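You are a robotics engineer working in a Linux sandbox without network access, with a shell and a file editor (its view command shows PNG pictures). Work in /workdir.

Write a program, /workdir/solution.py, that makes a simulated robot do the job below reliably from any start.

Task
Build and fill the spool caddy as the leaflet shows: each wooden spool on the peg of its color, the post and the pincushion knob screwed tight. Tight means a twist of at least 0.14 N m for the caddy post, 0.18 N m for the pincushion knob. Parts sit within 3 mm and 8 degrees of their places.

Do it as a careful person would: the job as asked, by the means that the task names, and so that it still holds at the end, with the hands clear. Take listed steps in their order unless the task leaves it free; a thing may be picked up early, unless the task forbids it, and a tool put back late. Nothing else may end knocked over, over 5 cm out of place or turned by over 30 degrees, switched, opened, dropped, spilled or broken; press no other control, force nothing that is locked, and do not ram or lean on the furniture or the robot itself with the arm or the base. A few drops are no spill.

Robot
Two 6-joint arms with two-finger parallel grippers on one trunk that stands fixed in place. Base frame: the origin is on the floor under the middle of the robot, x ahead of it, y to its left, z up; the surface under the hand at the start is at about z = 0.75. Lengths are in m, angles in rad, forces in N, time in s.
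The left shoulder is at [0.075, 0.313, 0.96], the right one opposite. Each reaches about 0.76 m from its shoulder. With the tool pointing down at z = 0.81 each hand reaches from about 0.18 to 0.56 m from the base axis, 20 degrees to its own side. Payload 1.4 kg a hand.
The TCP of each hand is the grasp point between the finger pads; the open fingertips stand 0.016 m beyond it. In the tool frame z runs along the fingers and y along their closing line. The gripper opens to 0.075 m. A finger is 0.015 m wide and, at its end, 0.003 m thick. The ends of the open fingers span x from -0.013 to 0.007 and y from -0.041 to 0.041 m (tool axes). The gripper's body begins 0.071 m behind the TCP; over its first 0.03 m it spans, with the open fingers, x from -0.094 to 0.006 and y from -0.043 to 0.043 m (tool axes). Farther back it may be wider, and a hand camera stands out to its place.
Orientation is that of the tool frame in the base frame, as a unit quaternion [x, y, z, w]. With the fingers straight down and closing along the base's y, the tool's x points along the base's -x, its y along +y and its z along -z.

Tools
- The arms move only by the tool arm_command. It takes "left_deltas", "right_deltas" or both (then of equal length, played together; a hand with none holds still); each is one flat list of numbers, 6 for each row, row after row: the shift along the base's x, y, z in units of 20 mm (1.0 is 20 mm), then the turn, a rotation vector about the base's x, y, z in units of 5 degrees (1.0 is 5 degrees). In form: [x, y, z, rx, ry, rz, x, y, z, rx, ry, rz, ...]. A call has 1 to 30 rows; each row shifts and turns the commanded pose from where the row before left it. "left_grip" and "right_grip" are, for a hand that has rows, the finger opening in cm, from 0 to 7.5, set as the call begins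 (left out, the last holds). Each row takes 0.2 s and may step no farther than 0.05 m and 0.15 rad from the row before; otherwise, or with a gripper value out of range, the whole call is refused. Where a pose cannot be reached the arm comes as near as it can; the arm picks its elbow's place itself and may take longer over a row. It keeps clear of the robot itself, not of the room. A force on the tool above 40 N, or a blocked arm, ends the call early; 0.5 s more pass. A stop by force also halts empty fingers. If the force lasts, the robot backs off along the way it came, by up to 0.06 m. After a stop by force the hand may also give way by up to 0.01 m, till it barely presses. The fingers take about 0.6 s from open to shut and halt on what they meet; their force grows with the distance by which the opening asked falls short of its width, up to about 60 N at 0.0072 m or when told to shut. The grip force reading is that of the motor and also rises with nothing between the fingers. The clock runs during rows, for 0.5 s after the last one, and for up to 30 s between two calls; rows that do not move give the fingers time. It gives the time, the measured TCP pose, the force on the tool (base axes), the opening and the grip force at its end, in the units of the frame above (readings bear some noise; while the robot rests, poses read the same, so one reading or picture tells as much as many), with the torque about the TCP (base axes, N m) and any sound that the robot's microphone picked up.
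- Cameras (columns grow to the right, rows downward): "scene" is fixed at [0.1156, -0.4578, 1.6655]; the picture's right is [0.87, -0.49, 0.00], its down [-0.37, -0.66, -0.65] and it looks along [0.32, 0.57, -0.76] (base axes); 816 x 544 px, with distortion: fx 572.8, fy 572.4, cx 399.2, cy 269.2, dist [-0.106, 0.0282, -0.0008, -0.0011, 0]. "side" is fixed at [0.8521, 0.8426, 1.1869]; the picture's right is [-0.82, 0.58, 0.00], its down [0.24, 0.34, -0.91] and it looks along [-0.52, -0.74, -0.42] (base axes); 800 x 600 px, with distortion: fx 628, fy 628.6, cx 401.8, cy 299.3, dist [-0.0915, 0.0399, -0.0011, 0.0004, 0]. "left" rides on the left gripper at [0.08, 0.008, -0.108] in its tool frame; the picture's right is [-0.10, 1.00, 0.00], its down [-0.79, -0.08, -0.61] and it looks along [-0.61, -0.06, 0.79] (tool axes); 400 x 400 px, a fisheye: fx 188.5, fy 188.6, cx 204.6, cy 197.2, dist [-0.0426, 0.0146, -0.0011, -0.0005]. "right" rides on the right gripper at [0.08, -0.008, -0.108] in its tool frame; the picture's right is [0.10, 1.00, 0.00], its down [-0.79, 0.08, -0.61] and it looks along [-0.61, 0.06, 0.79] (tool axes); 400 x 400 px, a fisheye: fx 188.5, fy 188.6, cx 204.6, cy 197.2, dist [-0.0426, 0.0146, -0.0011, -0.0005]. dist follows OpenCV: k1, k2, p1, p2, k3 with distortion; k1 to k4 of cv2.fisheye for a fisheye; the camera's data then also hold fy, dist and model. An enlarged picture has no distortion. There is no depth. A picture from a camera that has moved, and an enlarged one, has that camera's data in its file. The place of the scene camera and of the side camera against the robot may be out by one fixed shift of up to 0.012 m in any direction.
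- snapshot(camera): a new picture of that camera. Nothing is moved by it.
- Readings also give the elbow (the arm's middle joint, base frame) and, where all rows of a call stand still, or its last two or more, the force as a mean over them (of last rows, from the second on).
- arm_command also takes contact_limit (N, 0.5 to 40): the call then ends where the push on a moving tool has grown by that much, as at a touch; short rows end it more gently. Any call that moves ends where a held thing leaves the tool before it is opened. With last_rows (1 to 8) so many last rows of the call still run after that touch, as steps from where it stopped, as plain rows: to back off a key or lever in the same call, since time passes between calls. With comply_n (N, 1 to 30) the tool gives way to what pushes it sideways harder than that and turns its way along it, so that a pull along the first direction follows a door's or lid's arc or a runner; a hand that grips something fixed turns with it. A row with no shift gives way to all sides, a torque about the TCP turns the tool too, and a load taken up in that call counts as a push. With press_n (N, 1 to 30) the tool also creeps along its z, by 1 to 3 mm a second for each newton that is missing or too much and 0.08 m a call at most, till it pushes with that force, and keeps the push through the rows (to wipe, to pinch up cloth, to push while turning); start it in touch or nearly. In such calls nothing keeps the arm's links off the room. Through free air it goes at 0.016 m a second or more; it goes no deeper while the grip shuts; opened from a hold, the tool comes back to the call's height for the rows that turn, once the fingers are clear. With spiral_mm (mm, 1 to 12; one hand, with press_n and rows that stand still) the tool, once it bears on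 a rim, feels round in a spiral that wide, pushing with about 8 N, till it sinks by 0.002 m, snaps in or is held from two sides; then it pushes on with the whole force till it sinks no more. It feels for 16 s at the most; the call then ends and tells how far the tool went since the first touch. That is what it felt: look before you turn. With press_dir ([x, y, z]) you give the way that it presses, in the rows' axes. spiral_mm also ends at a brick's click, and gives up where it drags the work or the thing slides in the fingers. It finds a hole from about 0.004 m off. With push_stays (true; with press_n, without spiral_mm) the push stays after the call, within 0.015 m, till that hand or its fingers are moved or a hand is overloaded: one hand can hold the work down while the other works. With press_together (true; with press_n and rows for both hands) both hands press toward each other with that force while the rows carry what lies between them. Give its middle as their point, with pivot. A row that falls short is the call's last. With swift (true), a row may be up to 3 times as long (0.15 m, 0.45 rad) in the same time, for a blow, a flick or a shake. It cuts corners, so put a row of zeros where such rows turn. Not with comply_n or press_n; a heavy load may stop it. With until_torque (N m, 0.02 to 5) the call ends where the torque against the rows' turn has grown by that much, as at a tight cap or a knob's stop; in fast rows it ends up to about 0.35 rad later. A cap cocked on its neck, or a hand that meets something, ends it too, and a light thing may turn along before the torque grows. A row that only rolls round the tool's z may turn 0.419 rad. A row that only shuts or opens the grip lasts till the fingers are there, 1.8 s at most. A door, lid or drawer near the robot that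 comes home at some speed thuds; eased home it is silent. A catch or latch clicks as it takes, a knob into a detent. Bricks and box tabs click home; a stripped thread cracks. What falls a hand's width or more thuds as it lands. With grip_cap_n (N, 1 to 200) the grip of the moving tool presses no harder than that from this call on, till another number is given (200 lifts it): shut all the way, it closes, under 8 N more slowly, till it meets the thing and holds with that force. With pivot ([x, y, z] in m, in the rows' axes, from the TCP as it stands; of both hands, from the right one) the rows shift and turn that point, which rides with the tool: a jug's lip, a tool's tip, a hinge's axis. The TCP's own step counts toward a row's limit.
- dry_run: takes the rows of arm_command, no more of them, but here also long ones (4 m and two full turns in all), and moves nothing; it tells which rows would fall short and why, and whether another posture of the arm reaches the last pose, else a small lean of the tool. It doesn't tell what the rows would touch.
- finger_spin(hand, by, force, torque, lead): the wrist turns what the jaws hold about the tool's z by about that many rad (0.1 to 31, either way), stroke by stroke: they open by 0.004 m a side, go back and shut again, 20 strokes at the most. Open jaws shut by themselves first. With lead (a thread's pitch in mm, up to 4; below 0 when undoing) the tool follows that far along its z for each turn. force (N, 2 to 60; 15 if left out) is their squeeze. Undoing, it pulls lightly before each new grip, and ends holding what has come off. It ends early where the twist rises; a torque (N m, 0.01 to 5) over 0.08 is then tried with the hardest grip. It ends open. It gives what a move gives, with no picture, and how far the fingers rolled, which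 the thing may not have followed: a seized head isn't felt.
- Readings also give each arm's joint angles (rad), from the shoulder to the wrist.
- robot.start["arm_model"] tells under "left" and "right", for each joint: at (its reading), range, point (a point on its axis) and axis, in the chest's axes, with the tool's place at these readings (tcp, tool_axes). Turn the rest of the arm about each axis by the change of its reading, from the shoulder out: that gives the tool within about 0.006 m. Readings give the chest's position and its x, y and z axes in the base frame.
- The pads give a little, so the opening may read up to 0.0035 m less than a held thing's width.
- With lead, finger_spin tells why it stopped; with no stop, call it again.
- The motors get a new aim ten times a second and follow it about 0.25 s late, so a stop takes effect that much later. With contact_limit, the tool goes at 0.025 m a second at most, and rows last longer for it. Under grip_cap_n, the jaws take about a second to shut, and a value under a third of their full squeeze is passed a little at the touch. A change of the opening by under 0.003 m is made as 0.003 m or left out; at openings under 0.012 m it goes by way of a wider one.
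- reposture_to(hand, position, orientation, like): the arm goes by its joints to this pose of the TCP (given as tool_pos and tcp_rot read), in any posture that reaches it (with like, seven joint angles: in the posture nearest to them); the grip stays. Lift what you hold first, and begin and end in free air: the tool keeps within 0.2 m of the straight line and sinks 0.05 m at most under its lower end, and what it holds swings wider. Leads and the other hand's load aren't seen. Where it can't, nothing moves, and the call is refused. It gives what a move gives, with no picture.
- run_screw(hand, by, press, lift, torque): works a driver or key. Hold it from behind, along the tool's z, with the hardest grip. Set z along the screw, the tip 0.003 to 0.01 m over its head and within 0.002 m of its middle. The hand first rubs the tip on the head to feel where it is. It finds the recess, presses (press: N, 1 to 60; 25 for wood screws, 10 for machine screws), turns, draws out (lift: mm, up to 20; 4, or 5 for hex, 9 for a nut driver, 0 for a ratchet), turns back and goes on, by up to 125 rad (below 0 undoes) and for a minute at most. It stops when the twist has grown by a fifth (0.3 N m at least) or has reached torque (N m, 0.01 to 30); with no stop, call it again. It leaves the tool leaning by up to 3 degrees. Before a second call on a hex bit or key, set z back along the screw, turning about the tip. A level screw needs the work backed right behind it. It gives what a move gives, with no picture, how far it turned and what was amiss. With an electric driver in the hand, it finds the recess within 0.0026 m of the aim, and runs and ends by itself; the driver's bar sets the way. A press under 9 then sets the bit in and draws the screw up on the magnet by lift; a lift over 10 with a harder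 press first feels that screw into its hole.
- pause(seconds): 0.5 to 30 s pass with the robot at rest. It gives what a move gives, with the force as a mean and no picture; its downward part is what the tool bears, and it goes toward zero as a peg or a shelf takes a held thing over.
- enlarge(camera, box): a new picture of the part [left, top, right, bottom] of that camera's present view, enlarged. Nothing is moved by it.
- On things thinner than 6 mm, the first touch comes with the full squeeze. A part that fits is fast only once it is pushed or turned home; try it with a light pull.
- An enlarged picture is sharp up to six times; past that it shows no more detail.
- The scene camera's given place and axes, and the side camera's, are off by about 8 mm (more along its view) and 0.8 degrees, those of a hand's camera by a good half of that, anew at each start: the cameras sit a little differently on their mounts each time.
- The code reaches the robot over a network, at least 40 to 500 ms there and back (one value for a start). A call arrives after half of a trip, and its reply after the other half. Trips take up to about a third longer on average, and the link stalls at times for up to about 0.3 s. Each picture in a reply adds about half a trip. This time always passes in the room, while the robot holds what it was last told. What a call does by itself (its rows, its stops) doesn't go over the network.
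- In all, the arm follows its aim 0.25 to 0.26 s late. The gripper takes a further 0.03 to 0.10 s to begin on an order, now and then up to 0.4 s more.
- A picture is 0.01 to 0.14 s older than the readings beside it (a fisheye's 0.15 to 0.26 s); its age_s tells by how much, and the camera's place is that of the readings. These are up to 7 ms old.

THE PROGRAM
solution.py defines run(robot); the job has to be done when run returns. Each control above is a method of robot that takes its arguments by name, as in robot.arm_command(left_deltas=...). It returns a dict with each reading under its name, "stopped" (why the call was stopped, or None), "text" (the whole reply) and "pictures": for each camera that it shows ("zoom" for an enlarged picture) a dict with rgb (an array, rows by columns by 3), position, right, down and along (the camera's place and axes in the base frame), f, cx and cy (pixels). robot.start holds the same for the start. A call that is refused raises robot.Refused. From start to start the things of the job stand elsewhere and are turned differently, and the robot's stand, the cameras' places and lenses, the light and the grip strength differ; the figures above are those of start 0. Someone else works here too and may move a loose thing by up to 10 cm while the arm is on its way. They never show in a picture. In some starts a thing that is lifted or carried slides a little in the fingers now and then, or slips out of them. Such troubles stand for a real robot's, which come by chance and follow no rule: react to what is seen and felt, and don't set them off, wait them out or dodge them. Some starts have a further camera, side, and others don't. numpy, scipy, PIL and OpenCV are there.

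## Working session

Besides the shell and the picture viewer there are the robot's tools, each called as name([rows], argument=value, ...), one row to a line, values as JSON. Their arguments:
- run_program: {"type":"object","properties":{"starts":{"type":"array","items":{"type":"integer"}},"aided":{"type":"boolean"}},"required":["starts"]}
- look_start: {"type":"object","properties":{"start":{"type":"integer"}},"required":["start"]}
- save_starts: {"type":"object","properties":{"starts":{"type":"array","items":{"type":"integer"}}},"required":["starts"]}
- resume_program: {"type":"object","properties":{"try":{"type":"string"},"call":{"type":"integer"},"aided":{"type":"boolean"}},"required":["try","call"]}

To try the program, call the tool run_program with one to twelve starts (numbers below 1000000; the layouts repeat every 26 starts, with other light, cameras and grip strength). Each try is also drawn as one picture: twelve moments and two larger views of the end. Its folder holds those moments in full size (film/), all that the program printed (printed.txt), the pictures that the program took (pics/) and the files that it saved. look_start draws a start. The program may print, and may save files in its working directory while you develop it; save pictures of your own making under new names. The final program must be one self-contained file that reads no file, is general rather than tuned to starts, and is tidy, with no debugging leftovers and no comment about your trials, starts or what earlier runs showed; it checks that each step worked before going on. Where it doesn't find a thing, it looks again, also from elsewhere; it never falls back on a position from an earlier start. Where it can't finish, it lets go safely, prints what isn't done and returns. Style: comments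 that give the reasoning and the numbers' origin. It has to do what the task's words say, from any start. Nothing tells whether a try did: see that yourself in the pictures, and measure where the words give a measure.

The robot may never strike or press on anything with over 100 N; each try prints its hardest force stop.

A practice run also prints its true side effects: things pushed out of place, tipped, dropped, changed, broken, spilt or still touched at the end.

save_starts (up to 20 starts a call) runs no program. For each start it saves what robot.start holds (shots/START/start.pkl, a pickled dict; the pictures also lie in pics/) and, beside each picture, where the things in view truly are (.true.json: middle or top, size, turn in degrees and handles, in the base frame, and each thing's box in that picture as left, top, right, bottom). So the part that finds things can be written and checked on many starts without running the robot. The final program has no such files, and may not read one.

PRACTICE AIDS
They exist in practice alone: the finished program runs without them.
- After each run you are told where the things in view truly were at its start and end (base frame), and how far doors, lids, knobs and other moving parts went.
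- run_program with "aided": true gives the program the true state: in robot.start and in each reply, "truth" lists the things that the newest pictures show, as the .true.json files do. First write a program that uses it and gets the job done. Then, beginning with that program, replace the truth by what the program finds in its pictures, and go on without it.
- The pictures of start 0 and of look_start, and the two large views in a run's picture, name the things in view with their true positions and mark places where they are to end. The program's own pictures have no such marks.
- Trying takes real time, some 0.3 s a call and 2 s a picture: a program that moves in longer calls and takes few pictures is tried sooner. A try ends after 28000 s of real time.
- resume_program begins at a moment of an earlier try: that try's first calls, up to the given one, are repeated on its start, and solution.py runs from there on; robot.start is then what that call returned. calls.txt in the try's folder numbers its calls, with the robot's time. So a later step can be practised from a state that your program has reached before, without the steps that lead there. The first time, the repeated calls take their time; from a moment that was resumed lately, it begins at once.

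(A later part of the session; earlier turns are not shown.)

```bash
cd /workdir; wc -l src/*.py; cat src/10_geometry.py src/40_arm.py src/50_rig.py
```

```text
   123 src/10_geometry.py
   207 src/20_shapes.py
   199 src/30_vision.py
   219 src/35_finding.py
   254 src/40_arm.py
    41 src/45_calibration.py
   131 src/50_rig.py
   180 src/55_world.py
   345 src/60_planning.py
   304 src/65_lookout.py
   382 src/70_job.py
  2385 total
from contextlib import suppress
from dataclasses import dataclass, replace
from functools import cached_property
from itertools import combinations_with_replacement, islice, product

import cv2
import numpy as np
from scipy.optimize import least_squares
from scipy.spatial.transform import Rotation

MM = 0.001
DEG = np.pi / 180
UP = np.array([0.0, 0.0, 1.0])
TABLE = 0.75        # height of the table top, from the task


class Trouble(Exception):
    """A step did not work out; the caller looks again and retries, or gives up."""


# ---------------------------------------------------------------------------------------------
# Poses: 4 x 4 matrices in the robot's base frame. Most helpers also take stacks of them.
# ---------------------------------------------------------------------------------------------

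def pose(rotation=np.eye(3), position=(0.0, 0.0, 0.0)):
    rotation, position = np.asarray(rotation), np.asarray(position)
    T = np.zeros(np.broadcast_shapes(rotation.shape[:-2], position.shape[:-1]) + (4, 4))
    T[..., :3, :3], T[..., :3, 3], T[..., 3, 3] = rotation, position, 1.0
    return T


def shift(x=0.0, y=0.0, z=0.0):
    return pose(position=np.stack(np.broadcast_arrays(x, y, z), -1))


def turn(axis, angle):
    """Rotation about the x, y or z axis (0, 1, 2)."""
    T = pose(position=np.zeros(np.shape(angle) + (3,)))
    i, j = (axis + 1) % 3, (axis + 2) % 3
    T[..., i, i] = T[..., j, j] = np.cos(angle)
    T[..., j, i], T[..., i, j] = np.sin(angle), -np.sin(angle)
    return T


def inverse(T):
    back = np.swapaxes(T[..., :3, :3], -1, -2)
    return pose(back, -(back @ T[..., :3, 3:])[..., 0])


def carry(T, points):
    """Points (n x 3) given in the frame T, in the frame that T is given in."""
    return points @ np.swapaxes(T[..., :3, :3], -1, -2) + T[..., None, :3, 3]


def nudged(T, step):
    """T shifted by step[:3] and turned about its own origin by the rotation vector step[3:]."""
    spin = Rotation.from_rotvec(step[..., 3:].reshape(-1, 3)).as_matrix().reshape(step.shape[:-1] + (3, 3))
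    return pose(spin @ T[..., :3, :3], T[..., :3, 3] + step[..., :3])


def between(A, B):
    """The step that nudges A to B."""
    move, spin = B[..., :3, 3] - A[..., :3, 3], B[..., :3, :3] @ np.swapaxes(A[..., :3, :3], -1, -2)
    return np.concatenate([move, Rotation.from_matrix(spin.reshape(-1, 3, 3)).as_rotvec().reshape(move.shape)], -1)


def length(v):
    return np.linalg.norm(v, axis=-1)


def unit(v):
    return v / (length(v)[..., None] + 1e-12)


def wrap(angle, period=2 * np.pi):
    return (angle + period / 2) % period - period / 2


def yaw_of(T):
    return np.arctan2(T[..., 1, 0], T[..., 0, 0])


def tilt_of(T):
    return np.arccos(np.clip(T[..., 2, 2], -1, 1))


def heading_of(v):
    return np.arctan2(v[..., 1], v[..., 0])


def on_table(T):
    """T set level on the table; its place and yaw stay."""
    return shift(*T[:2, 3], TABLE) @ turn(2, yaw_of(T))


def lowered(T, eye, by):
    """T moved along the line of sight from eye till it is lower by so much."""
    sight = T[:3, 3] - eye
    return pose(position=sight * by / max(-sight[2], 0.01)) @ T


def about(point, T):
    """The motion T, made about this point in place of the origin."""
    return pose(position=point) @ T @ pose(position=-point)


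def grid(*axes):
    """All combinations of the given values, as one flat array for each."""
    return [values.ravel() for values in np.meshgrid(*axes, indexing='ij')]


def ball(centre, radius):
    """Points that span a ball."""
    return centre + radius * np.r_[np.eye(3), -np.eye(3)]


def tool_facing(heading, pitch):
    """Fingers closing level, and leaning by pitch from straight down toward heading.

    The hand camera is then on the side away from heading.
    """
    return turn(2, heading) @ turn(1, np.pi - np.asarray(pitch))


# ---------------------------------------------------------------------------------------------
# The arms. Lengths are those of robot.start["arm_model"]. Joints are counted alike for both
# arms: yaw, three pitches, wrist yaw and roll, all zero with the upper arm upright and the
# forearm and fingers pointing ahead.
# ---------------------------------------------------------------------------------------------

SHOULDER_OUT, UPPER_ARM, FOREARM, WRIST_LINK = 0.02, 0.264, (0.245, 0.06), 0.0741
WRIST_TO_TOOL = shift(x=0.1662, z=-0.044) @ turn(1, np.pi / 2)
# The arm's ranges less a margin. The elbow stays 18 degrees short of straight: near full
# stretch the robot's own solver hunts, and the hand wanders by centimetres.
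JOINT_LOW = np.array([-1.9, -1.45, -1.02, -1.47, -1.35, -1.98])
JOINT_HIGH = np.array([1.9, 1.98, 1.35, 1.47, 1.35, 1.98])
# Friction and play make a joint stop short, by an amount that repeats only if it always arrives
# slowly and from the same side. So exact moves begin at this offset from their goal: about 13 mm
# above it, with the sideways shifts of shoulder and wrist cancelling.
LEAD_IN = np.array([0.012, -0.028, -0.012, 0.032, -0.03, 0.024])
# Commands less readings at rest (rad): a joint droops by DROOP for each N m of load, and friction stops it
# short by FRICTION, and by DRAG more for each N m. Eased along, it goes in jerks of JERK.
DROOP, FRICTION = np.array([0, 0.3, 0.95, 1, 9, 0]) * 1e-3, np.array([6.5, 8.4, 5, 10.3, 11.4, 11.5]) * 1e-3
DRAG, JERK = np.array([0, 1.46, 2, 7.8, 11, 0]) * 1e-3, np.array([3, 5, 6, 13, 7, 10]) * 1e-3

# The motors act as springs (N m/rad); with these figures the force read is the force asked, to 2 N.
STIFFNESS = np.array([80.0, 80.0, 80.0, 10.0, 10.0, 10.0])
# How far the links usually give for each N m, and half the play of each gear (rad).
USUAL_SAG, PLAY = np.array([0, 0.75, 1.4, 5.5, 7.0, 0]) * 1e-3, np.array([3.0, 1.3, 0.4, 0.7, 1.9, 1.0]) * 1e-3
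PAD = shift(z=0.010)        # the middle of what the pads bear on, in the tool frame
WIDEST, REACH = 0.075, 0.79        # of the fingers, and of the fingertips from the shoulder


def finger_balls(opening):
    """The fingers as balls (x, y, z, radius) in the tool frame that follow their outline, in clusters of eight."""
    z, across, outer = grid([16, 12, 7, 2, -4, -12, -21, -32, -44, -57, -69], np.linspace(0, 1, 4), [0, 1])
    flare = np.interp(z, [-57, -20.9, 12.15, 16], [-93, -34.7, -8.9, 3])
    thickness = np.interp(z, [-57, -40.9, -12.4, 14.1, 16], [24, 19.4, 7.8, 3, 2])
    fingers = both_fingers(np.c_[6 + across * (flare - 6), outer * thickness, z] * MM, opening)
    return np.c_[np.vstack(fingers), np.tile(np.clip(0.06 * (2 - z), 0, 4), 2) * MM]


def hand_balls(opening):
    """The whole hand. Its body is as the task gives it; the camera is a 20 mm cube on a stalk, to one side or the other."""
    z, around = grid([-95, -135], np.arange(8) * np.pi / 4)
    body = np.c_[-44 + 28 * np.cos(around), 28 * np.sin(around), z, 24 + 0 * z]
    y, corner = grid([-12, 0, 12], np.arange(4) * np.pi / 2 - 7 * DEG)
    camera = np.c_[82.4 + 7 * np.cos(corner), y, -111.2 + 7 * np.sin(corner), 6.5 + 0 * y]
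    stalk = np.linspace((68, 0, -124, 10), (30, 0, -136, 10), 4)
    return np.r_[finger_balls(opening), np.r_[body, camera, stalk] * MM]


# The forearm's outer half and the wrist, each in its joint's frame, as pictures show them. The wrist's
# yaw motor stands out by 95 mm, on the side away from the camera.
FOREARM_BALLS = np.r_[np.linspace((120, 0, 60, 36), (220, 0, 60, 36), 6), [(245, -12, 60, 42), (245, 12, 60, 42)]] * MM
WRIST_BALLS = np.array([(37, 0, 0, 42), (74, 0, 0, 45), (74, 0, 50, 34), (40, 0, 65, 30),
                        (59, 0, 76, 21), (89, 0, 76, 21), (74, -15, 76, 21), (74, 15, 76, 21)]) * MM


def links(q, mount):
    """Frames of the six joints, then the tool's pose."""
    q = np.moveaxis(q, -1, 0)
    steps = (turn(2, q[0]), shift(x=SHOULDER_OUT) @ turn(1, q[1]), shift(z=UPPER_ARM) @ turn(1, q[2]),
             shift(x=FOREARM[0], z=FOREARM[1]) @ turn(1, q[3]), shift(x=WRIST_LINK) @ turn(2, q[4]),
             turn(0, q[5]), WRIST_TO_TOOL)
    frames = [pose(position=mount)]
    for step in steps:
        frames.append(frames[-1] @ step)
    return frames[1:]


def joints_for(T, mount):
    """Joints that put the tool at T with the elbow up; a straight elbow where T is out of reach."""
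    wrist = T @ inverse(WRIST_TO_TOOL)
    x, y, z = np.moveaxis(wrist[..., :3, 3] - mount, -1, 0)
    yaw = np.arctan2(y, x)
    wrist = turn(2, -yaw) @ wrist
    side, pitch = np.arcsin(np.clip(wrist[..., 1, 0], -1, 1)), np.arctan2(-wrist[..., 2, 0], wrist[..., 0, 0])
    wrist = turn(2, -side) @ turn(1, -pitch) @ wrist
    x, z = np.hypot(x, y) - SHOULDER_OUT - WRIST_LINK * np.cos(pitch), z + WRIST_LINK * np.sin(pitch)
    span, forearm = np.hypot(x, z), np.hypot(*FOREARM)
    shoulder = np.arctan2(x, z) - np.arccos(np.clip((span ** 2 + UPPER_ARM ** 2 - forearm ** 2) / (2 * span * UPPER_ARM), -1, 1))
    both = np.arctan2(FOREARM[1], FOREARM[0]) - np.arctan2(z - UPPER_ARM * np.cos(shoulder), x - UPPER_ARM * np.sin(shoulder))
    return np.stack([yaw, shoulder, both - shoulder, wrap(pitch - both), side,
                     np.arctan2(wrist[..., 2, 1], wrist[..., 1, 1])], -1)


def gravity_load(q):
    """Torque of the arm's weight on each joint (N m), from rough masses; only its trend matters."""
    frames = links(q, np.zeros(3))
    places = [frame[..., :3, 3] for frame in frames]
    lumps = [(1.47, (places[1] + places[2]) / 2), (0.98, (places[2] + places[3]) / 2), (0.47, (places[3] + places[4]) / 2),
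             (0.4, places[4]), (0.7, carry(frames[6], np.array([[-0.03, 0, -0.09]]))[..., 0, :])]
    load = np.zeros(np.shape(q))
    for joint, axis in ((1, 1), (2, 1), (3, 1), (4, 2), (5, 0)):
        moment = sum(mass * np.cross(place - places[joint], -9.81 * UP) for mass, place in lumps[joint - 1:])
        load[..., joint] = (moment * frames[joint][..., :3, axis]).sum(-1)
    return load


def lead(q, way):
    """How far a command has to be ahead of the joints q to move them this way (1 or -1), or to leave them at ease (0)."""
    load = gravity_load(q)
    return way * (FRICTION + DRAG * np.abs(load)) - DROOP * load


def camera_pose(picture):
    axes = np.array([picture['right'], picture['down'], picture['along']], float).T
    return pose(Rotation.from_matrix(axes).as_matrix(), picture['position'])


class Arm:
    """One arm: what its motors read, how its links truly stand, and what it was last told.

    A joint truly stands at reading + offset + sag * load - PLAY * way, where way, from -1 to 1, tells
    which flank of the gear bears. The whole arm stands a little askew. Calibration finds these figures.
    """

    def __init__(self, name, start):
        self.name, self.side = name, 1 if name == 'left' else -1
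        self.mount = np.array([0.06, 0.3 * self.side, 0.96])
        self.offset, self.sag, self.askew = np.zeros(6), USUAL_SAG, np.eye(4)
        self.way = np.ones(6)
        self.note(start)
        self.told, self.goal = self.read(self.q), self.q
        self.camera_read = inverse(self.told) @ camera_pose(start['pictures'][name])
        self.camera = self.camera_read      # its true place on the hand, once that is measured
        self.grip = self.opening
        # At home the hand is drawn back and high, out of the other's way, and its camera overlooks the table.
        home = pose(position=self.mount) @ turn(2, 0.45 * self.side) @ shift(0.24, 0, 0.08)
        self.home = joints_for(home @ tool_facing(-0.9 * self.side, 28 * DEG), self.mount)

    def note(self, reply):
        rotation = Rotation.from_quat(reply[self.name + '_tcp_rot']).as_matrix()
        self.q = joints_for(pose(rotation, reply[self.name + '_tool_pos']), self.mount)
        self.opening, self.force, self.moment = (np.array(reply[self.name + key]) for key in ('_opening', '_force', '_moment'))

    def read(self, q):
        return links(q, self.mount)[-1]

    def bent(self, q):
        return q + self.offset + self.sag * gravity_load(q)

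    def true(self, q):
        return self.askew @ self.read(self.bent(q))

    @property
    def now(self):
        """The reading with the play taken out: what goals are given in."""
        return self.q - PLAY * self.way

    @property
    def tool(self):
        return self.true(self.now)

    @property
    def holding(self):
        """Whether something keeps the fingers from where they were told to go."""
        return self.opening > self.grip + 0.0025

    def solve(self, T):
        q = joints_for(inverse(self.askew) @ T, self.mount) - self.offset
        return q - self.sag * gravity_load(q)

    def margin(self, q):
        """How far (rad) the tightest joint is inside its range."""
        return np.minimum(q - JOINT_LOW, JOINT_HIGH - q).min(-1)

    def within(self, q):
        """The joints q, brought into range. As the elbow is bent, shoulder and wrist go along to keep the hand's height."""
        return np.clip(q + np.maximum(JOINT_LOW[2] - q[..., 2:3], 0) * [0, -0.5, 1, -0.5, 0, 0], JOINT_LOW, JOINT_HIGH)

    def motion(self, q, point):
        """How a point that rides with the tool shifts and turns for each joint (6 joints x 6)."""
        rider = inverse(self.true(q)) @ pose(position=point)
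        return between(self.true(q) @ rider, self.true(q + 1e-4 * np.eye(6)) @ rider) / 1e-4

    def slant(self, point):
        """The way that a riding point takes when the shoulder alone lifts it, for each metre of height."""
        way = self.motion(self.now, point)[1, :3]
        return way / way[2]

    def share(self, point, step, exact):
        """Changes of the joints that come nearest to this step of a riding point, each part as exact as given."""
        effect = self.motion(self.now, point).T / exact[:, None]
        return np.linalg.solve(effect.T @ effect + np.eye(6) / 0.04 ** 2, effect.T @ (step / exact))

    def pushing(self, q, point, force):
        """The joints q, overdrawn so that the springs push with this force at a riding point."""
        return q + self.motion(q, point)[:, :3] @ force / STIFFNESS

    def hulls(self):
        """Convex pieces that hold the arm as it stands, fingers first."""
        frames = self.askew @ np.array(links(self.bent(self.now), self.mount))
        root = np.array([(7, 27, -59), (7, 20, -71), (7, 0, -71), (-96, 0, -71), (-96, 0, -57), (-96, 20, -57)]) * MM
        pieces = [carry(frames[6], finger) for finger in both_fingers(np.r_[FINGER, root], self.opening)]
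        around = np.arange(16) * np.pi / 4
        body = np.c_[-0.044 + 0.052 * np.cos(around), 0.052 * np.sin(around), np.repeat([-0.071, -0.19], 8)]
        camera = np.r_[ball(self.camera[:3, 3], 0.025), ball(-0.11 * UP, 0.015)]
        wrist = np.vstack([ball(lump[:3], 1.25 * lump[3]) for lump in WRIST_BALLS])
        joints = [ball(frame[:3, 3], 0.065) for frame in frames[[0, 2, 3, 4]]]
        pieces += [np.r_[a, b] for a, b in zip(joints, joints[1:])]
        return pieces + [carry(frames[3], wrist), carry(frames[6], body), carry(frames[6], camera)]

    def line(self, T, speed=0.08, start=None):
        """Goals, one a row (0.2 s), that take the tool straight to T."""
        begin = self.true(self.goal) if start is None else start
        step = between(begin, T)
        count = int(max(length(step[:3]) / speed, length(step[3:]) / (5 * speed)) / 0.2) + 1
        return self.solve(nudged(begin, np.arange(1, count + 1)[:, None] / count * step))

    def sweep(self, q, start=None):
        """Goals that take the joints evenly to q, at the pace that a row allows."""
        begin = self.goal if start is None else start
        tools = self.read(np.linspace(begin, q, 21))
        steps = between(tools[:-1], tools[1:])
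        count = int(20 * max(length(steps[:, :3]).max() / 0.036, length(steps[:, 3:]).max() / 0.115)) + 1
        return np.linspace(begin, q, count + 1)[1:]

    def led(self, goals):
        """Joint commands for these goals: each joint is led by its friction and play."""
        path = np.vstack([self.goal, goals])
        commands, self.way = [], np.where(self.way < 0, -1.0, 1.0)
        for i, q in enumerate(goals):
            # A joint is turned round only for a motion that is worth it.
            ahead = path[i + 1:i + 6] - path[i]
            back = ((q - path[i]) * self.way < 0) & ((ahead * self.way).min(0) < -0.001)
            self.way = np.where(back, -self.way, self.way)
            commands.append(q + self.way * PLAY + lead(q, self.way))
        self.goal = goals[-1]
        return commands

    def rows(self, commands):
        """The rows of arm_command that lead through these joint commands, from the last one on."""
        rows = []
        for T in self.read(np.array(commands)):
            step = between(self.told, T)
            count = int(max(length(step[:3]) / 0.049, length(step[3:]) / 0.147)) + 1
            # The robot rounds each row to four places; unless that is allowed for, its command drifts off ours.
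            rows += [np.round(step / count, 4)] * count
            self.told = nudged(self.told, count * rows[-1])
        return np.array(rows) / np.repeat([0.02, 5 * DEG], 3)

    def trim(self, miss, rates):
        """The change of up to three joints that takes most off a miss; rates tell what each joint does to it."""
        best = miss @ miss, np.zeros(6)
        for joints in combinations_with_replacement((0, 2, 3, 4, 5), 3):
            free = np.isin(np.arange(6), joints)
            change = -np.linalg.pinv(rates.T * free) @ miss
            change = free * np.sign(change) * np.maximum(np.abs(change), 0.7 * JERK)
            # Jerks scatter the outcome, and so does the play of a joint that is turned round. The rates hold
            # only for small changes: on an arm of 0.6 m an arc leaves its tangent by 0.3 m times the angle squared.
            scatter = free * (0.3 * JERK + 0.5 * PLAY * (change * self.way < 0)) * length(rates)
            left = np.r_[miss + change @ rates, scatter, 0.3 * change ** 2]
            best = min(best, (left @ left, change), key=lambda option: option[0])
        return best[1]



# ---------------------------------------------------------------------------------------------
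# The robot as a whole: moving and taking pictures.
# ---------------------------------------------------------------------------------------------

def raw_pixels(lens, slopes):
    """Where rays with these slopes (x/z, y/z) fall in a camera's own, distorted picture."""
    r = np.maximum(length(slopes), 1e-9)[:, None]
    k = lens.get('dist', np.zeros(2))
    angle = np.arctan(r) if lens.get('model') == 'fisheye' else np.minimum(r, 1.2)
    return slopes / r * angle * (1 + k[0] * angle ** 2 + k[1] * angle ** 4) * lens['f'] + [lens['cx'], lens['cy']]


class Rig:
    def __init__(self, robot):
        self.robot = robot
        self.arms = [Arm(name, robot.start) for name in ('left', 'right')]
        self.lenses = robot.start['pictures']
        self.fixed = {name: camera_pose(lens) for name, lens in self.lenses.items() if name in ('scene', 'side')}
        self.cameras = [name for name in ('scene', 'left', 'right', 'side') if name in self.lenses]

    def call(self, tool, **arguments):
        try:
            reply = getattr(self.robot, tool)(**arguments)
        except self.robot.Refused as refusal:
            raise Trouble(f'{tool} was refused: {refusal}') from refusal
        for arm in self.arms:
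            arm.note(reply)
        return reply

    def send(self, arm, commands, grip=None):
        rows = arm.rows(commands)
        if grip is not None:
            arm.grip = float(np.clip(grip, 0, WIDEST))
        for part in np.array_split(rows, (len(rows) + 29) // 30):
            order = {arm.name + '_deltas': part.ravel().tolist()}
            if grip is not None:
                order[arm.name + '_grip'], grip = 100 * arm.grip, None
            reply = self.call('arm_command', **order)
            if reply['stopped'] or 'out of reach' in reply['text']:
                self.regain(arm)
                if reply['stopped'] or np.abs(rows).max() > 0.05:       # an arm that was only to stay put is still in its place
                    raise Trouble(f"the {arm.name} arm was stopped: {reply['stopped'] or 'it cannot go on that way'}")

    def move(self, arm, goals=None, grip=None, settle=2):
        """Runs the arm through these goals and rests for settle rows; grip is the opening (m) from the start on."""
        commands = arm.led(np.array([arm.goal] if goals is None else goals))
        self.send(arm, commands + commands[-1:] * settle, grip)

    def jog(self, arm, change, rows=1):
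        """Moves only the joints that are to change. All are left at ease, so that friction holds them."""
        way = np.sign(change)
        goal = arm.q + change + (way - arm.way) * np.abs(way) * PLAY
        pushes = np.linspace(goal - change, goal, rows + 1)[1:] + lead(goal, way)
        self.fumble(arm, [*pushes, pushes[-1], pushes[-1], goal + lead(goal, 0)])

    def wiggle(self, arm, point, force):
        """Presses straight down at a riding point, while a side push of a third of that goes once round.

        A bore that friction holds on its peg's chamfer, or jams lower down, slides home under this.
        """
        around = heading_of(arm.mount - point) + np.arange(8) // 2 * np.pi / 2
        pushes = force * np.r_[[-UP], 0.37 * np.c_[np.cos(around), np.sin(around), 0 * around] - UP, [-UP, -UP]]
        sinking = lead(arm.q, np.array([0, 1, 1, 0.5, 0, 0]))
        self.fumble(arm, [arm.pushing(arm.q, point, push) + sinking for push in pushes])
        self.jog(arm, np.zeros(6))

    def fumble(self, arm, commands):
        """Sends commands that move the joints so little that only the readings tell how the gears then bear."""
        before = arm.q
        self.send(arm, commands)
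        arm.way = np.clip(arm.way + (arm.q - before) / PLAY, -1, 1)
        arm.goal = arm.now

    def regain(self, arm):
        """Rows count from the last command, which is in doubt after a stop; so give a known one, within the joints' ranges."""
        arm.goal, arm.told = arm.now, arm.read(arm.q)
        for lift in 0.005, 0.03:
            with suppress(Trouble):
                T = shift(z=lift) @ arm.read(arm.within(arm.q))
                self.call('reposture_to', hand=arm.name, position=T[:3, 3].tolist(), orientation=Rotation.from_matrix(T[:3, :3]).as_quat().tolist())
                arm.goal, arm.told = arm.now, T
                return

    def arrive(self, arm, q, before=(), grip=None):
        """Goes through the goals in before and comes to rest at q, by the lead-in."""
        via = q + LEAD_IN
        self.move(arm, [*before, *arm.sweep(via, before[-1] if len(before) else None), via, *np.linspace(via, q, 4)[1:]], grip)

    def cameras_from(self, arm):
        """All cameras, this arm's first."""
        return sorted(self.cameras, key=lambda name: name != arm.name)

    def camera(self, name):
        return self.fixed[name] if name in self.fixed else next(arm.tool @ arm.camera for arm in self.arms if arm.name == name)

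    def enlarge(self, name, T, points):
        """An enlarged picture that holds these points, from the camera now at T."""
        local = carry(inverse(T), points)
        slopes = np.clip(local[:, :2] / np.maximum(local[:, 2:], 0.02), -1.3, 1.3)
        (x0, y0), (x1, y1) = slopes.min(0), slopes.max(0)
        corners = raw_pixels(self.lenses[name], np.array([(x0, y0), (x0, y1), (x1, y0), (x1, y1)]))
        size = np.array(self.lenses[name]['rgb'].shape[1::-1])
        low = np.clip([corners[:2, 0].max(), corners[::2, 1].max()], 0, size)
        high = np.clip([corners[2:, 0].min(), corners[1::2, 1].min()], 0, size)
        half = np.maximum(high - low, size / 5.5) / 2       # past six times a picture only gets blurred
        middle = np.clip((low + high) / 2, half, size - half)
        box = [int(round(edge)) for edge in np.r_[middle - half, middle + half]]
        return self.robot.enlarge(camera=name, box=box)['pictures']['zoom']

    def look(self, name, points):
        """An enlarged view of these points."""
        picture = self.enlarge(name, self.camera(name), points)
        for arm in self.arms:
            if arm.name == name:
                # The picture's pose is a finer and later reading of the joints than the last reply.
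                arm.q = joints_for(camera_pose(picture) @ inverse(arm.camera_read), arm.mount)
        return self.masked(name, picture, points.mean(0))

    def masked(self, name, picture, point):
        """A view from the camera as it now stands, with the arms masked where they are in front of point."""
        view = View(picture, self.camera(name))
        for arm in self.arms:
            for piece in arm.hulls()[:2] if arm.name == name else arm.hulls():
                depths = (piece - view.eye) @ view.T[:3, 2]
                if arm.name == name:
                    view.cover(piece, 3)
                elif depths.min() > 0.02 and length(piece - view.eye).min() < length(point - view.eye):
                    view.cover(piece, int(2 * MM * view.scale(point)) + 1)
        return view
```

```bash
cd /workdir; cat src/70_job.py | head -420
```

```text
# ---------------------------------------------------------------------------------------------
# The job.
# ---------------------------------------------------------------------------------------------

SQUEEZE = 0.009     # asking for this much less than a part's width gives the full grip
GAP = 0.007         # a part is lined up this far above the tip of its peg
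ENTERED = 0.004     # a part whose foot reads this far below the tip is on; on the chamfer it reads 3 mm at most
PITCH = 0.001       # of both threads
# How closely a correction has to meet the wanted shift (m) and turn (rad): tilt matters less than place.
EXACT = np.array([1e-4, 1e-4, 1e-4, 0.01, 0.01, 0.01])


def misplacement(part, T, target):
    """The step from the part's pose T to target. Only the tier's yaw counts, and that by quarter turns."""
    yaw = wrap(yaw_of(target) - yaw_of(T), np.pi / 2) if part.kind is TIER_KIND else 0.0
    return np.r_[target[:3, 3] - T[:3, 3], np.cross(T[:3, 2], UP)[:2], yaw]


class Job:
    def __init__(self, robot):
        self.rig, self.world = Rig(robot), World()
        self.planner = Planner(self.world, self.rig.arms)
        self.lookout = Lookout(self.rig, self.world, self.planner)
        self.surveyed = False
        self.anchor = None      # where the caddy is to stay
        self.carried = None     # the step whose part is in a hand
        self.upset = False      # whether something went wrong and has not been cleared up

    # Small moves.

    def hover(self, grasp):
        self.lookout.park(*(arm for arm in self.rig.arms if arm is not grasp.arm))
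        self.lookout.go(grasp.arm, grasp.arm.solve(shift(z=HOVER) @ grasp.tool), grip=grasp.opening)

    def descend(self, arm, tool):
        q = arm.solve(tool)
        self.rig.arrive(arm, q, arm.line(arm.true(q + LEAD_IN), 0.06))

    def rise(self, arm, by=HOVER):
        """Lifts the hand, as straight as the joints' ranges allow."""
        goals = arm.within(arm.line(shift(z=by) @ arm.true(arm.goal), 0.06))
        self.rig.move(arm, goals + arm.goal - arm.within(arm.goal))

    def let_go(self, grasp):
        self.carried = None
        self.rig.move(grasp.arm, grip=grasp.width + LET_GO)
        self.rise(grasp.arm)

    # Taking a part and putting it somewhere.

    def take(self, step):
        """Picks the step's part up. False if a close look shows that the step has to be planned anew."""
        part, arm, before = step.part, step.grasp.arm, step.part.T
        self.hover(step.grasp)
        self.lookout.review(self.world.loose(part.middle, 0.22), self.rig.cameras_from(arm))
        step.grasp = grasp = self.planner.adjusted(part, step.grasp, before)
        if not grasp:
            return False
        self.descend(arm, grasp.tool)
        if (arm.tool - grasp.tool)[2, 3] > 0.005:
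            raise Trouble(f'the hand does not get down to the {part.kind.name}')
        self.rig.move(arm, grip=grasp.width - SQUEEZE)
        if not arm.holding:
            self.lookout.forget(part)
            raise Trouble(f'the fingers missed the {part.kind.name}')
        # Along the pads the part sits off by as much as the hand did; across them it was centred.
        grasp.held = pose(position=(inverse(arm.tool) @ grasp.tool)[:3, 3] * [1, 0, 1]) @ grasp.held
        self.carried = step
        self.rise(arm)
        grasp.held = self.lookout.in_hand(arm, part, grasp.held)
        return True

    def bring(self, step):
        """Carries the part to just above its goal. It may slide on the way, and the plan then follows."""
        part, grasp, arm = step.part, step.grasp, step.grasp.arm
        yaws = HEADINGS if tilt_of(step.goal) < 15 * DEG else np.array([0, -10, 10]) * DEG
        for _ in range(3):
            plan = self.planner.carrying(part, [grasp], step.goal, step.seat, yaws, slack=0.003)
            if not plan:
                break
            above = pose(position=step.seat.aside + (step.seat.peg + 0.014) * UP if step.seat else 0.03 * UP) @ plan.goal
            self.lookout.go(arm, arm.solve(above @ inverse(grasp.held)), (part, grasp.held))
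            planned, grasp.held = grasp.held, self.lookout.in_hand(arm, part, grasp.held)
            if length((planned - grasp.held)[:3, 3]) < 0.005 and length((planned - grasp.held)[:3, 2]) < 6 * DEG:
                step.goal = plan.goal
                return
        raise Trouble(f'the {part.kind.name} sits badly in the hand')

    def set_down(self, step):
        """Sets the part on the ground, aiming a millimetre low so that it does not drop."""
        self.descend(step.grasp.arm, shift(z=-MM) @ step.goal @ inverse(step.grasp.held))
        step.part.T = step.goal
        self.let_go(step.grasp)

    def line_up(self, step):
        """Brings the part roughly over its peg. Gives its pose on the peg's tip, by this arm's own reckoning."""
        part, seat, grasp, arm = step.part, step.seat, step.grasp, step.grasp.arm
        exact = EXACT * [1, 1, 1, 1, 1, 1 if part.kind is TIER_KIND else 100]
        for tries in range(7):
            T, held = self.lookout.gauge(arm, part, seat, grasp.held) if arm.holding else (None, None)
            if T is None:
                raise Trouble(f'the {part.kind.name} is not to be seen in the hand')
            grasp.held, move, slant = held, misplacement(part, T, shift(z=seat.peg) @ seat.pose), arm.slant(grasp.foot)
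            top, miss, tilt = nudged(arm.tool @ held, move), length(move[:3] - move[2] * slant), length(move[3:])
            if length(move[:3]) > 0.04 or tilt > 15 * DEG:
                break
            if miss > 0.012 or tilt > (1.5 + tries / 3) * DEG:
                move[:3] += GAP * slant + seat.aside
                self.rig.arrive(arm, arm.now + arm.share(grasp.foot, move, exact))
            elif miss > (2.5 + tries / 2) * MM:
                self.aim(grasp, top)
            else:
                return top
        raise Trouble(f'the {part.kind.name} cannot be lined up with its peg')

    def aim(self, grasp, target, above=4 * MM):
        """Brings the held part so far above the pose target, such that the shoulder alone would sink it there.

        Whole moves scatter by 2 mm, but a bore finds its peg only from 1.5 mm off. So single joints are
        jogged till the readings show the aim right.
        """
        arm, upright = grasp.arm, target @ inverse(grasp.held)
        effect, slant = arm.motion(arm.now, grasp.foot), arm.slant(grasp.foot)
        tilting = 0.012     # a degree of tilt is as bad as 0.2 mm of miss
        rates = np.c_[(effect[:, :3] - effect[:, 2:3] * slant)[:, :2], tilting * effect[:, 3:5]]
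        for tries in range(7):
            off = grasp.foot - target[:3, 3]
            miss = (off - off[2] * slant)[:2]
            change = arm.trim(np.r_[miss, tilting * between(upright, arm.tool)[3:5]], rates) * (length(miss) > (0.4 + 0.1 * tries) * MM)
            excess = off[2] + change @ effect[:, 2] - above
            change[1] = -excess / effect[1, 2] * (abs(excess) > 2 * MM)
            if not change.any():
                break
            self.rig.jog(arm, change, 1 + int(abs(excess) / 0.008))

    def sink(self, grasp, target, farther):
        """Lets the shoulder sink the held part to the pose target and so much farther."""
        by = grasp.foot[2] - target[2, 3] + farther
        self.rig.jog(grasp.arm, -by * np.eye(6)[1] / grasp.arm.motion(grasp.arm.now, grasp.foot)[1, 2], 1 + round(abs(by) / 0.007))

    def enter(self, grasp, top):
        """Threads the part onto the peg, on whose tip it has the pose top, and tells whether it went on."""
        self.aim(grasp, top)
        self.sink(grasp, top, 0.005)
        for force in 3.5, 5.0:
            if top[2, 3] - grasp.foot[2] < ENTERED:
                self.rig.wiggle(grasp.arm, grasp.foot, force)
        return top[2, 3] - grasp.foot[2] > ENTERED

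    def thread_on(self, step):
        """Gets the part onto the tip of its peg. Gives the tool's pose for the part pushed home."""
        part, seat, grasp, arm = step.part, step.seat, step.grasp, step.grasp.arm
        # The foot swings toward the shoulder as it sinks, so it is aimed a little beyond the peg. That is
        # also the way in which the cameras are least sure, so later tries aim farther and nearer.
        for beyond in np.array([0.6, 0.6, 1.8, -0.6, 0.6]) * MM:
            top = self.line_up(step)
            if self.enter(grasp, pose(position=beyond * unit((top[:3, 3] - arm.mount) * [1, 1, 0])) @ top):
                return shift(z=part.thread - seat.peg - MM) @ top @ inverse(grasp.held)
            above = pose(position=GAP * arm.slant(grasp.foot) + seat.aside) @ top
            self.rig.arrive(arm, arm.solve(above @ inverse(grasp.held)), arm.line(shift(z=GAP) @ arm.tool))
        raise Trouble(f'the {part.kind.name} does not go onto its peg')

    def set_over(self, step):
        """Sets the thimble over its pin. Its mouth is three times as wide, so nothing but the aim puts it in its place."""
        part, seat, grasp, arm = step.part, step.seat, step.grasp, step.grasp.arm
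        target = shift(z=-seat.peg) @ self.line_up(step)
        for tries in range(4):
            self.aim(grasp, target, seat.peg + 4 * MM)
            self.sink(grasp, target, MM)
            T, held = self.lookout.gauge(arm, part, seat, grasp.held)
            if T is None or length((seat.pose - T)[:2, 3]) < (1.2 + 0.2 * tries) * MM:
                break
            grasp.held, target = held, nudged(arm.tool @ held, misplacement(part, T, seat.pose))

    def put_on(self, step):
        part, seat, grasp, arm = step.part, step.seat, step.grasp, step.grasp.arm
        if part.kind is THIMBLE_KIND:
            self.set_over(step)
            part.seat, part.T = seat, seat.pose
        else:
            home = self.thread_on(step)
            # Whatever happens now, the part stays: pulled off, it may jam and take the caddy along.
            self.carried, part.seat, part.T = None, seat, shift(z=part.thread) @ seat.pose
            self.rig.move(arm, arm.line(home, 0.03))
            if (arm.tool - home)[2, 3] > 4 * MM:
                self.rig.wiggle(arm, grasp.foot, 3.5)
        self.let_go(grasp)
        self.inspect(arm, part)

    def inspect(self, arm, part):
        """Makes sure that a part which was let go sits on its seat."""
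        seat = part.seat
        T, _ = self.lookout.gauge(arm, part, seat)
        if T is None:
            self.lookout.park(arm)
            sits = self.lookout.confirm(part, self.rig.cameras)
        else:
            # A part that is this near is round its peg; only the wide thimble has room to be off its place there.
            off = misplacement(part, T, shift(z=part.thread) @ seat.pose)
            sits = length(off[:3]) < (2.5 if part.kind is THIMBLE_KIND else 5) * MM and length(off[3:]) < 6 * DEG
        if not sits:
            part.seat, part.T = None, T
            raise Trouble(f'the {part.kind.name} does not sit right')
        part.T = seat.pose if T is None else seat.pose @ turn(2, -off[5])

    # Turning, clockwise only: that is what tightens, so turning the caddy undoes nothing.

    def reach_for(self, part):
        """Puts the open fingers round a seated part. Gives the grasp and how far a stroke from it can go."""
        for _ in range(3):
            (grasp, sweep), before = self.planner.turning(part), part.middle
            self.hover(grasp)
            self.lookout.locate_caddy(self.rig.cameras_from(grasp.arm))
            if length(part.middle - before) < 0.008:
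                if self.anchor is None or length((part.middle - self.anchor)[:2]) > 0.045:      # so far only someone else moves it
                    self.anchor = part.middle
                grasp.tool = pose(position=part.middle - before) @ grasp.tool
                self.descend(grasp.arm, grasp.tool)
                return grasp, sweep
        raise Trouble('the caddy does not stay in one place')

    def stroke(self, grasp, angle, press=0.0):
        """Grips, turns, lets go and comes back. Gives how far the caddy turned along."""
        arm, base = grasp.arm, self.world.base
        off = (base.T - grasp.tool @ PAD)[:3, 3] * [1, 1, 0]
        if length(off) > 0.02:
            raise Trouble('the caddy has shifted')
        if length(off) > 0.003:
            grasp.tool = pose(position=off) @ grasp.tool
            self.rig.move(arm, arm.line(grasp.tool))
        centre, shares = (grasp.tool @ PAD)[:3, 3], np.linspace(0, 1, int(angle / 0.11) + 2)
        arc = about(centre, turn(2, -angle * shares)) @ grasp.tool
        # The hand's arc is not quite round and drags the caddy by some 5 mm. So each stroke draws it back toward its place.
        draw = (self.anchor - centre) * [1, 1, 0]
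        forth = arm.solve(pose(position=shares[:, None] * unit(draw) * min(length(draw), 0.01)) @ arc)
        self.rig.move(arm, grip=grasp.width - SQUEEZE, settle=1)
        if not arm.holding:
            raise Trouble('the fingers missed what they were to turn')
        self.rig.move(arm, [*(arm.pushing(q, centre, -press * UP) for q in (forth[0], *forth, forth[-1])), forth[-1]], settle=0)
        moved = pose(position=((arm.tool @ PAD)[:3, 3] - centre) * [1, 1, 0])
        grasp.tool = moved @ grasp.tool
        self.rig.move(arm, grip=grasp.opening, settle=1)
        self.rig.move(arm, arm.solve(moved @ arc[::-1]), settle=1)
        yaw = yaw_of(base.T)
        self.lookout.locate_caddy(self.rig.cameras_from(arm), angle)
        return wrap(yaw - yaw_of(base.T))

    def screw(self, part):
        """Turns the part until the whole caddy turns with it, though it is pressed onto the table."""
        grasp, sweep = self.reach_for(part)
        needed = 2 * np.pi * part.thread / PITCH
        for turned in np.arange(0, 2 * needed, sweep):
            if self.stroke(grasp, sweep, part.press) > 25 * DEG:
                break
            # Long past the thread's length it is the fingers that slip, at about 0.3 N m or more. If the caddy
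            # follows them once it is not pressed, that shows that the thread is home.
            if turned > 1.35 * needed and self.stroke(grasp, sweep) > 25 * DEG:
                self.stroke(grasp, sweep, part.press)
                break
        else:
            raise Trouble(f'the {part.kind.name} does not get tight')
        self.rise(grasp.arm)
        T, _ = self.lookout.gauge(grasp.arm, part, part.seat)
        if T is not None and (T - part.seat.pose)[2, 3] > 1.5 * MM:
            raise Trouble(f'the {part.kind.name} binds before it is down')
        part.tight = True

    def turn_caddy(self, angle, press=0.0):
        grasp, sweep = self.reach_for(self.world.knob if self.world.knob.tight else self.world.post)
        while angle > 8 * DEG:
            # The hand's give and the slip of the pads lose about 4 degrees a stroke.
            turned, press = self.stroke(grasp, min(angle + 4 * DEG, sweep), press), 0.0
            if turned < 3 * DEG:
                raise Trouble('the caddy does not turn')
            angle -= turned
        self.rise(grasp.arm)

    # The whole.

    def install(self, part):
        """Takes a part to its seat in as many steps as that needs."""
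        for steps in range(8):
            if part.seat:
                return part.done or self.screw(part)
            if part.T is None:
                self.lookout.hunt(part)
            # With each step taken, a more awkward move is accepted rather than yet another step.
            step = self.planner.next_step(part, 4 + steps) or self.planner.slack and self.planner.clearing(part)
            if not step:
                if self.planner.slack > 0.005:      # even a tight squeeze will not do, so the sighting may be false
                    self.lookout.forget(part)
                raise Trouble(f'no hand can get at the {part.kind.name}')
            if step.spin:
                self.turn_caddy(step.spin)
                continue
            self.planner.barred.append(step.grasp.tool)     # where it stays if something goes wrong
            if self.take(step):
                self.bring(step)
                self.put_on(step) if step.seat else self.set_down(step)
            self.planner.barred.pop()
        raise Trouble(f'the {part.kind.name} does not get any nearer to its seat')

    def unload(self):
        """Sets down what a hand still holds after a mishap: on a free spot, or else where it was taken."""
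        step, grasp, arm = self.carried, self.carried.grasp, self.carried.grasp.arm
        self.rig.move(arm)
        if not arm.holding:
            step.part.T, self.carried = None, None
            return
        self.rise(arm, 0.035)
        with suppress(Trouble):
            self.lookout.locate_caddy(self.rig.cameras)
            grasp.held = self.lookout.in_hand(arm, step.part, grasp.held)
        self.carried = self.planner.aside(step.part, [grasp], self.world.base.middle) or Step(step.part, grasp, grasp.tool @ grasp.held, 0.0)
        self.lookout.go(arm, arm.solve(shift(z=0.03) @ self.carried.goal @ inverse(grasp.held)), (step.part, grasp.held))
        self.set_down(self.carried)

    def recover(self):
        """Gets the hands empty and clear, and takes stock."""
        if self.carried:
            self.unload()
        for arm in self.rig.arms:
            if arm.tool[2, 3] < TABLE + 0.2:
                if arm.holding:
                    self.rig.move(arm, grip=arm.opening + 0.004 + LET_GO)
                self.rise(arm)
        self.lookout.park(*self.rig.arms)
        if self.surveyed:
            self.lookout.locate_caddy(self.rig.cameras, np.pi / 2)
            if self.world.tier.seat:
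                self.lookout.locate_tier()
            self.lookout.review(self.world.loose(self.world.base.middle, np.inf), self.rig.cameras)
        self.upset = False

    def persist(self, task, *arguments, attempts=8):
        """Tries a task till it works, clearing up in between and planning a little differently each time."""
        for attempt in range(attempts):
            self.planner.whim, self.planner.slack = 0.4 * min(attempt, 4), 0.002 * min(attempt, 4)
            try:
                if self.upset:
                    self.recover()
                task(*arguments)
                return True
            except Trouble as trouble:
                print(f'Setback: {trouble}.')
                self.upset = True
        return False

    def turn_back(self, yaw):
        """Turns the caddy on till it faces as it did. The first stroke is pressed, which proves both threads once more."""
        self.turn_caddy((yaw_of(self.world.base.T) - yaw - 15 * DEG) % (2 * np.pi) + 15 * DEG, self.world.knob.press)

    def run(self):
        world = self.world
        self.surveyed = self.persist(self.lookout.survey, attempts=3)
        if self.surveyed:
            yaw = yaw_of(world.base.T)
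            # A second round makes up for what went wrong in the first, or was upset later.
            for _ in range(2):
                for part in world.parts:
                    if not part.done and world.ready_for(part):
                        self.persist(self.install, part)
                if world.knob.tight:
                    self.persist(self.turn_back, yaw)
                self.persist(self.check, attempts=2)
                if all(part.done for part in world.parts):
                    break
        undone = [part.kind.name for part in world.parts if not part.done]
        print('Not done: ' + ', '.join(undone) + '.' if undone else 'The caddy is built and filled.')

    def check(self):
        """With the hands clear, makes sure that all that only sits on its peg is still there."""
        self.recover()
        for part in self.world.parts:
            if part.seat and not part.thread and part is not self.world.tier and not self.lookout.still_seated(part):
                part.seat, part.T = None, None


def run(robot):
    Job(robot).run()
```

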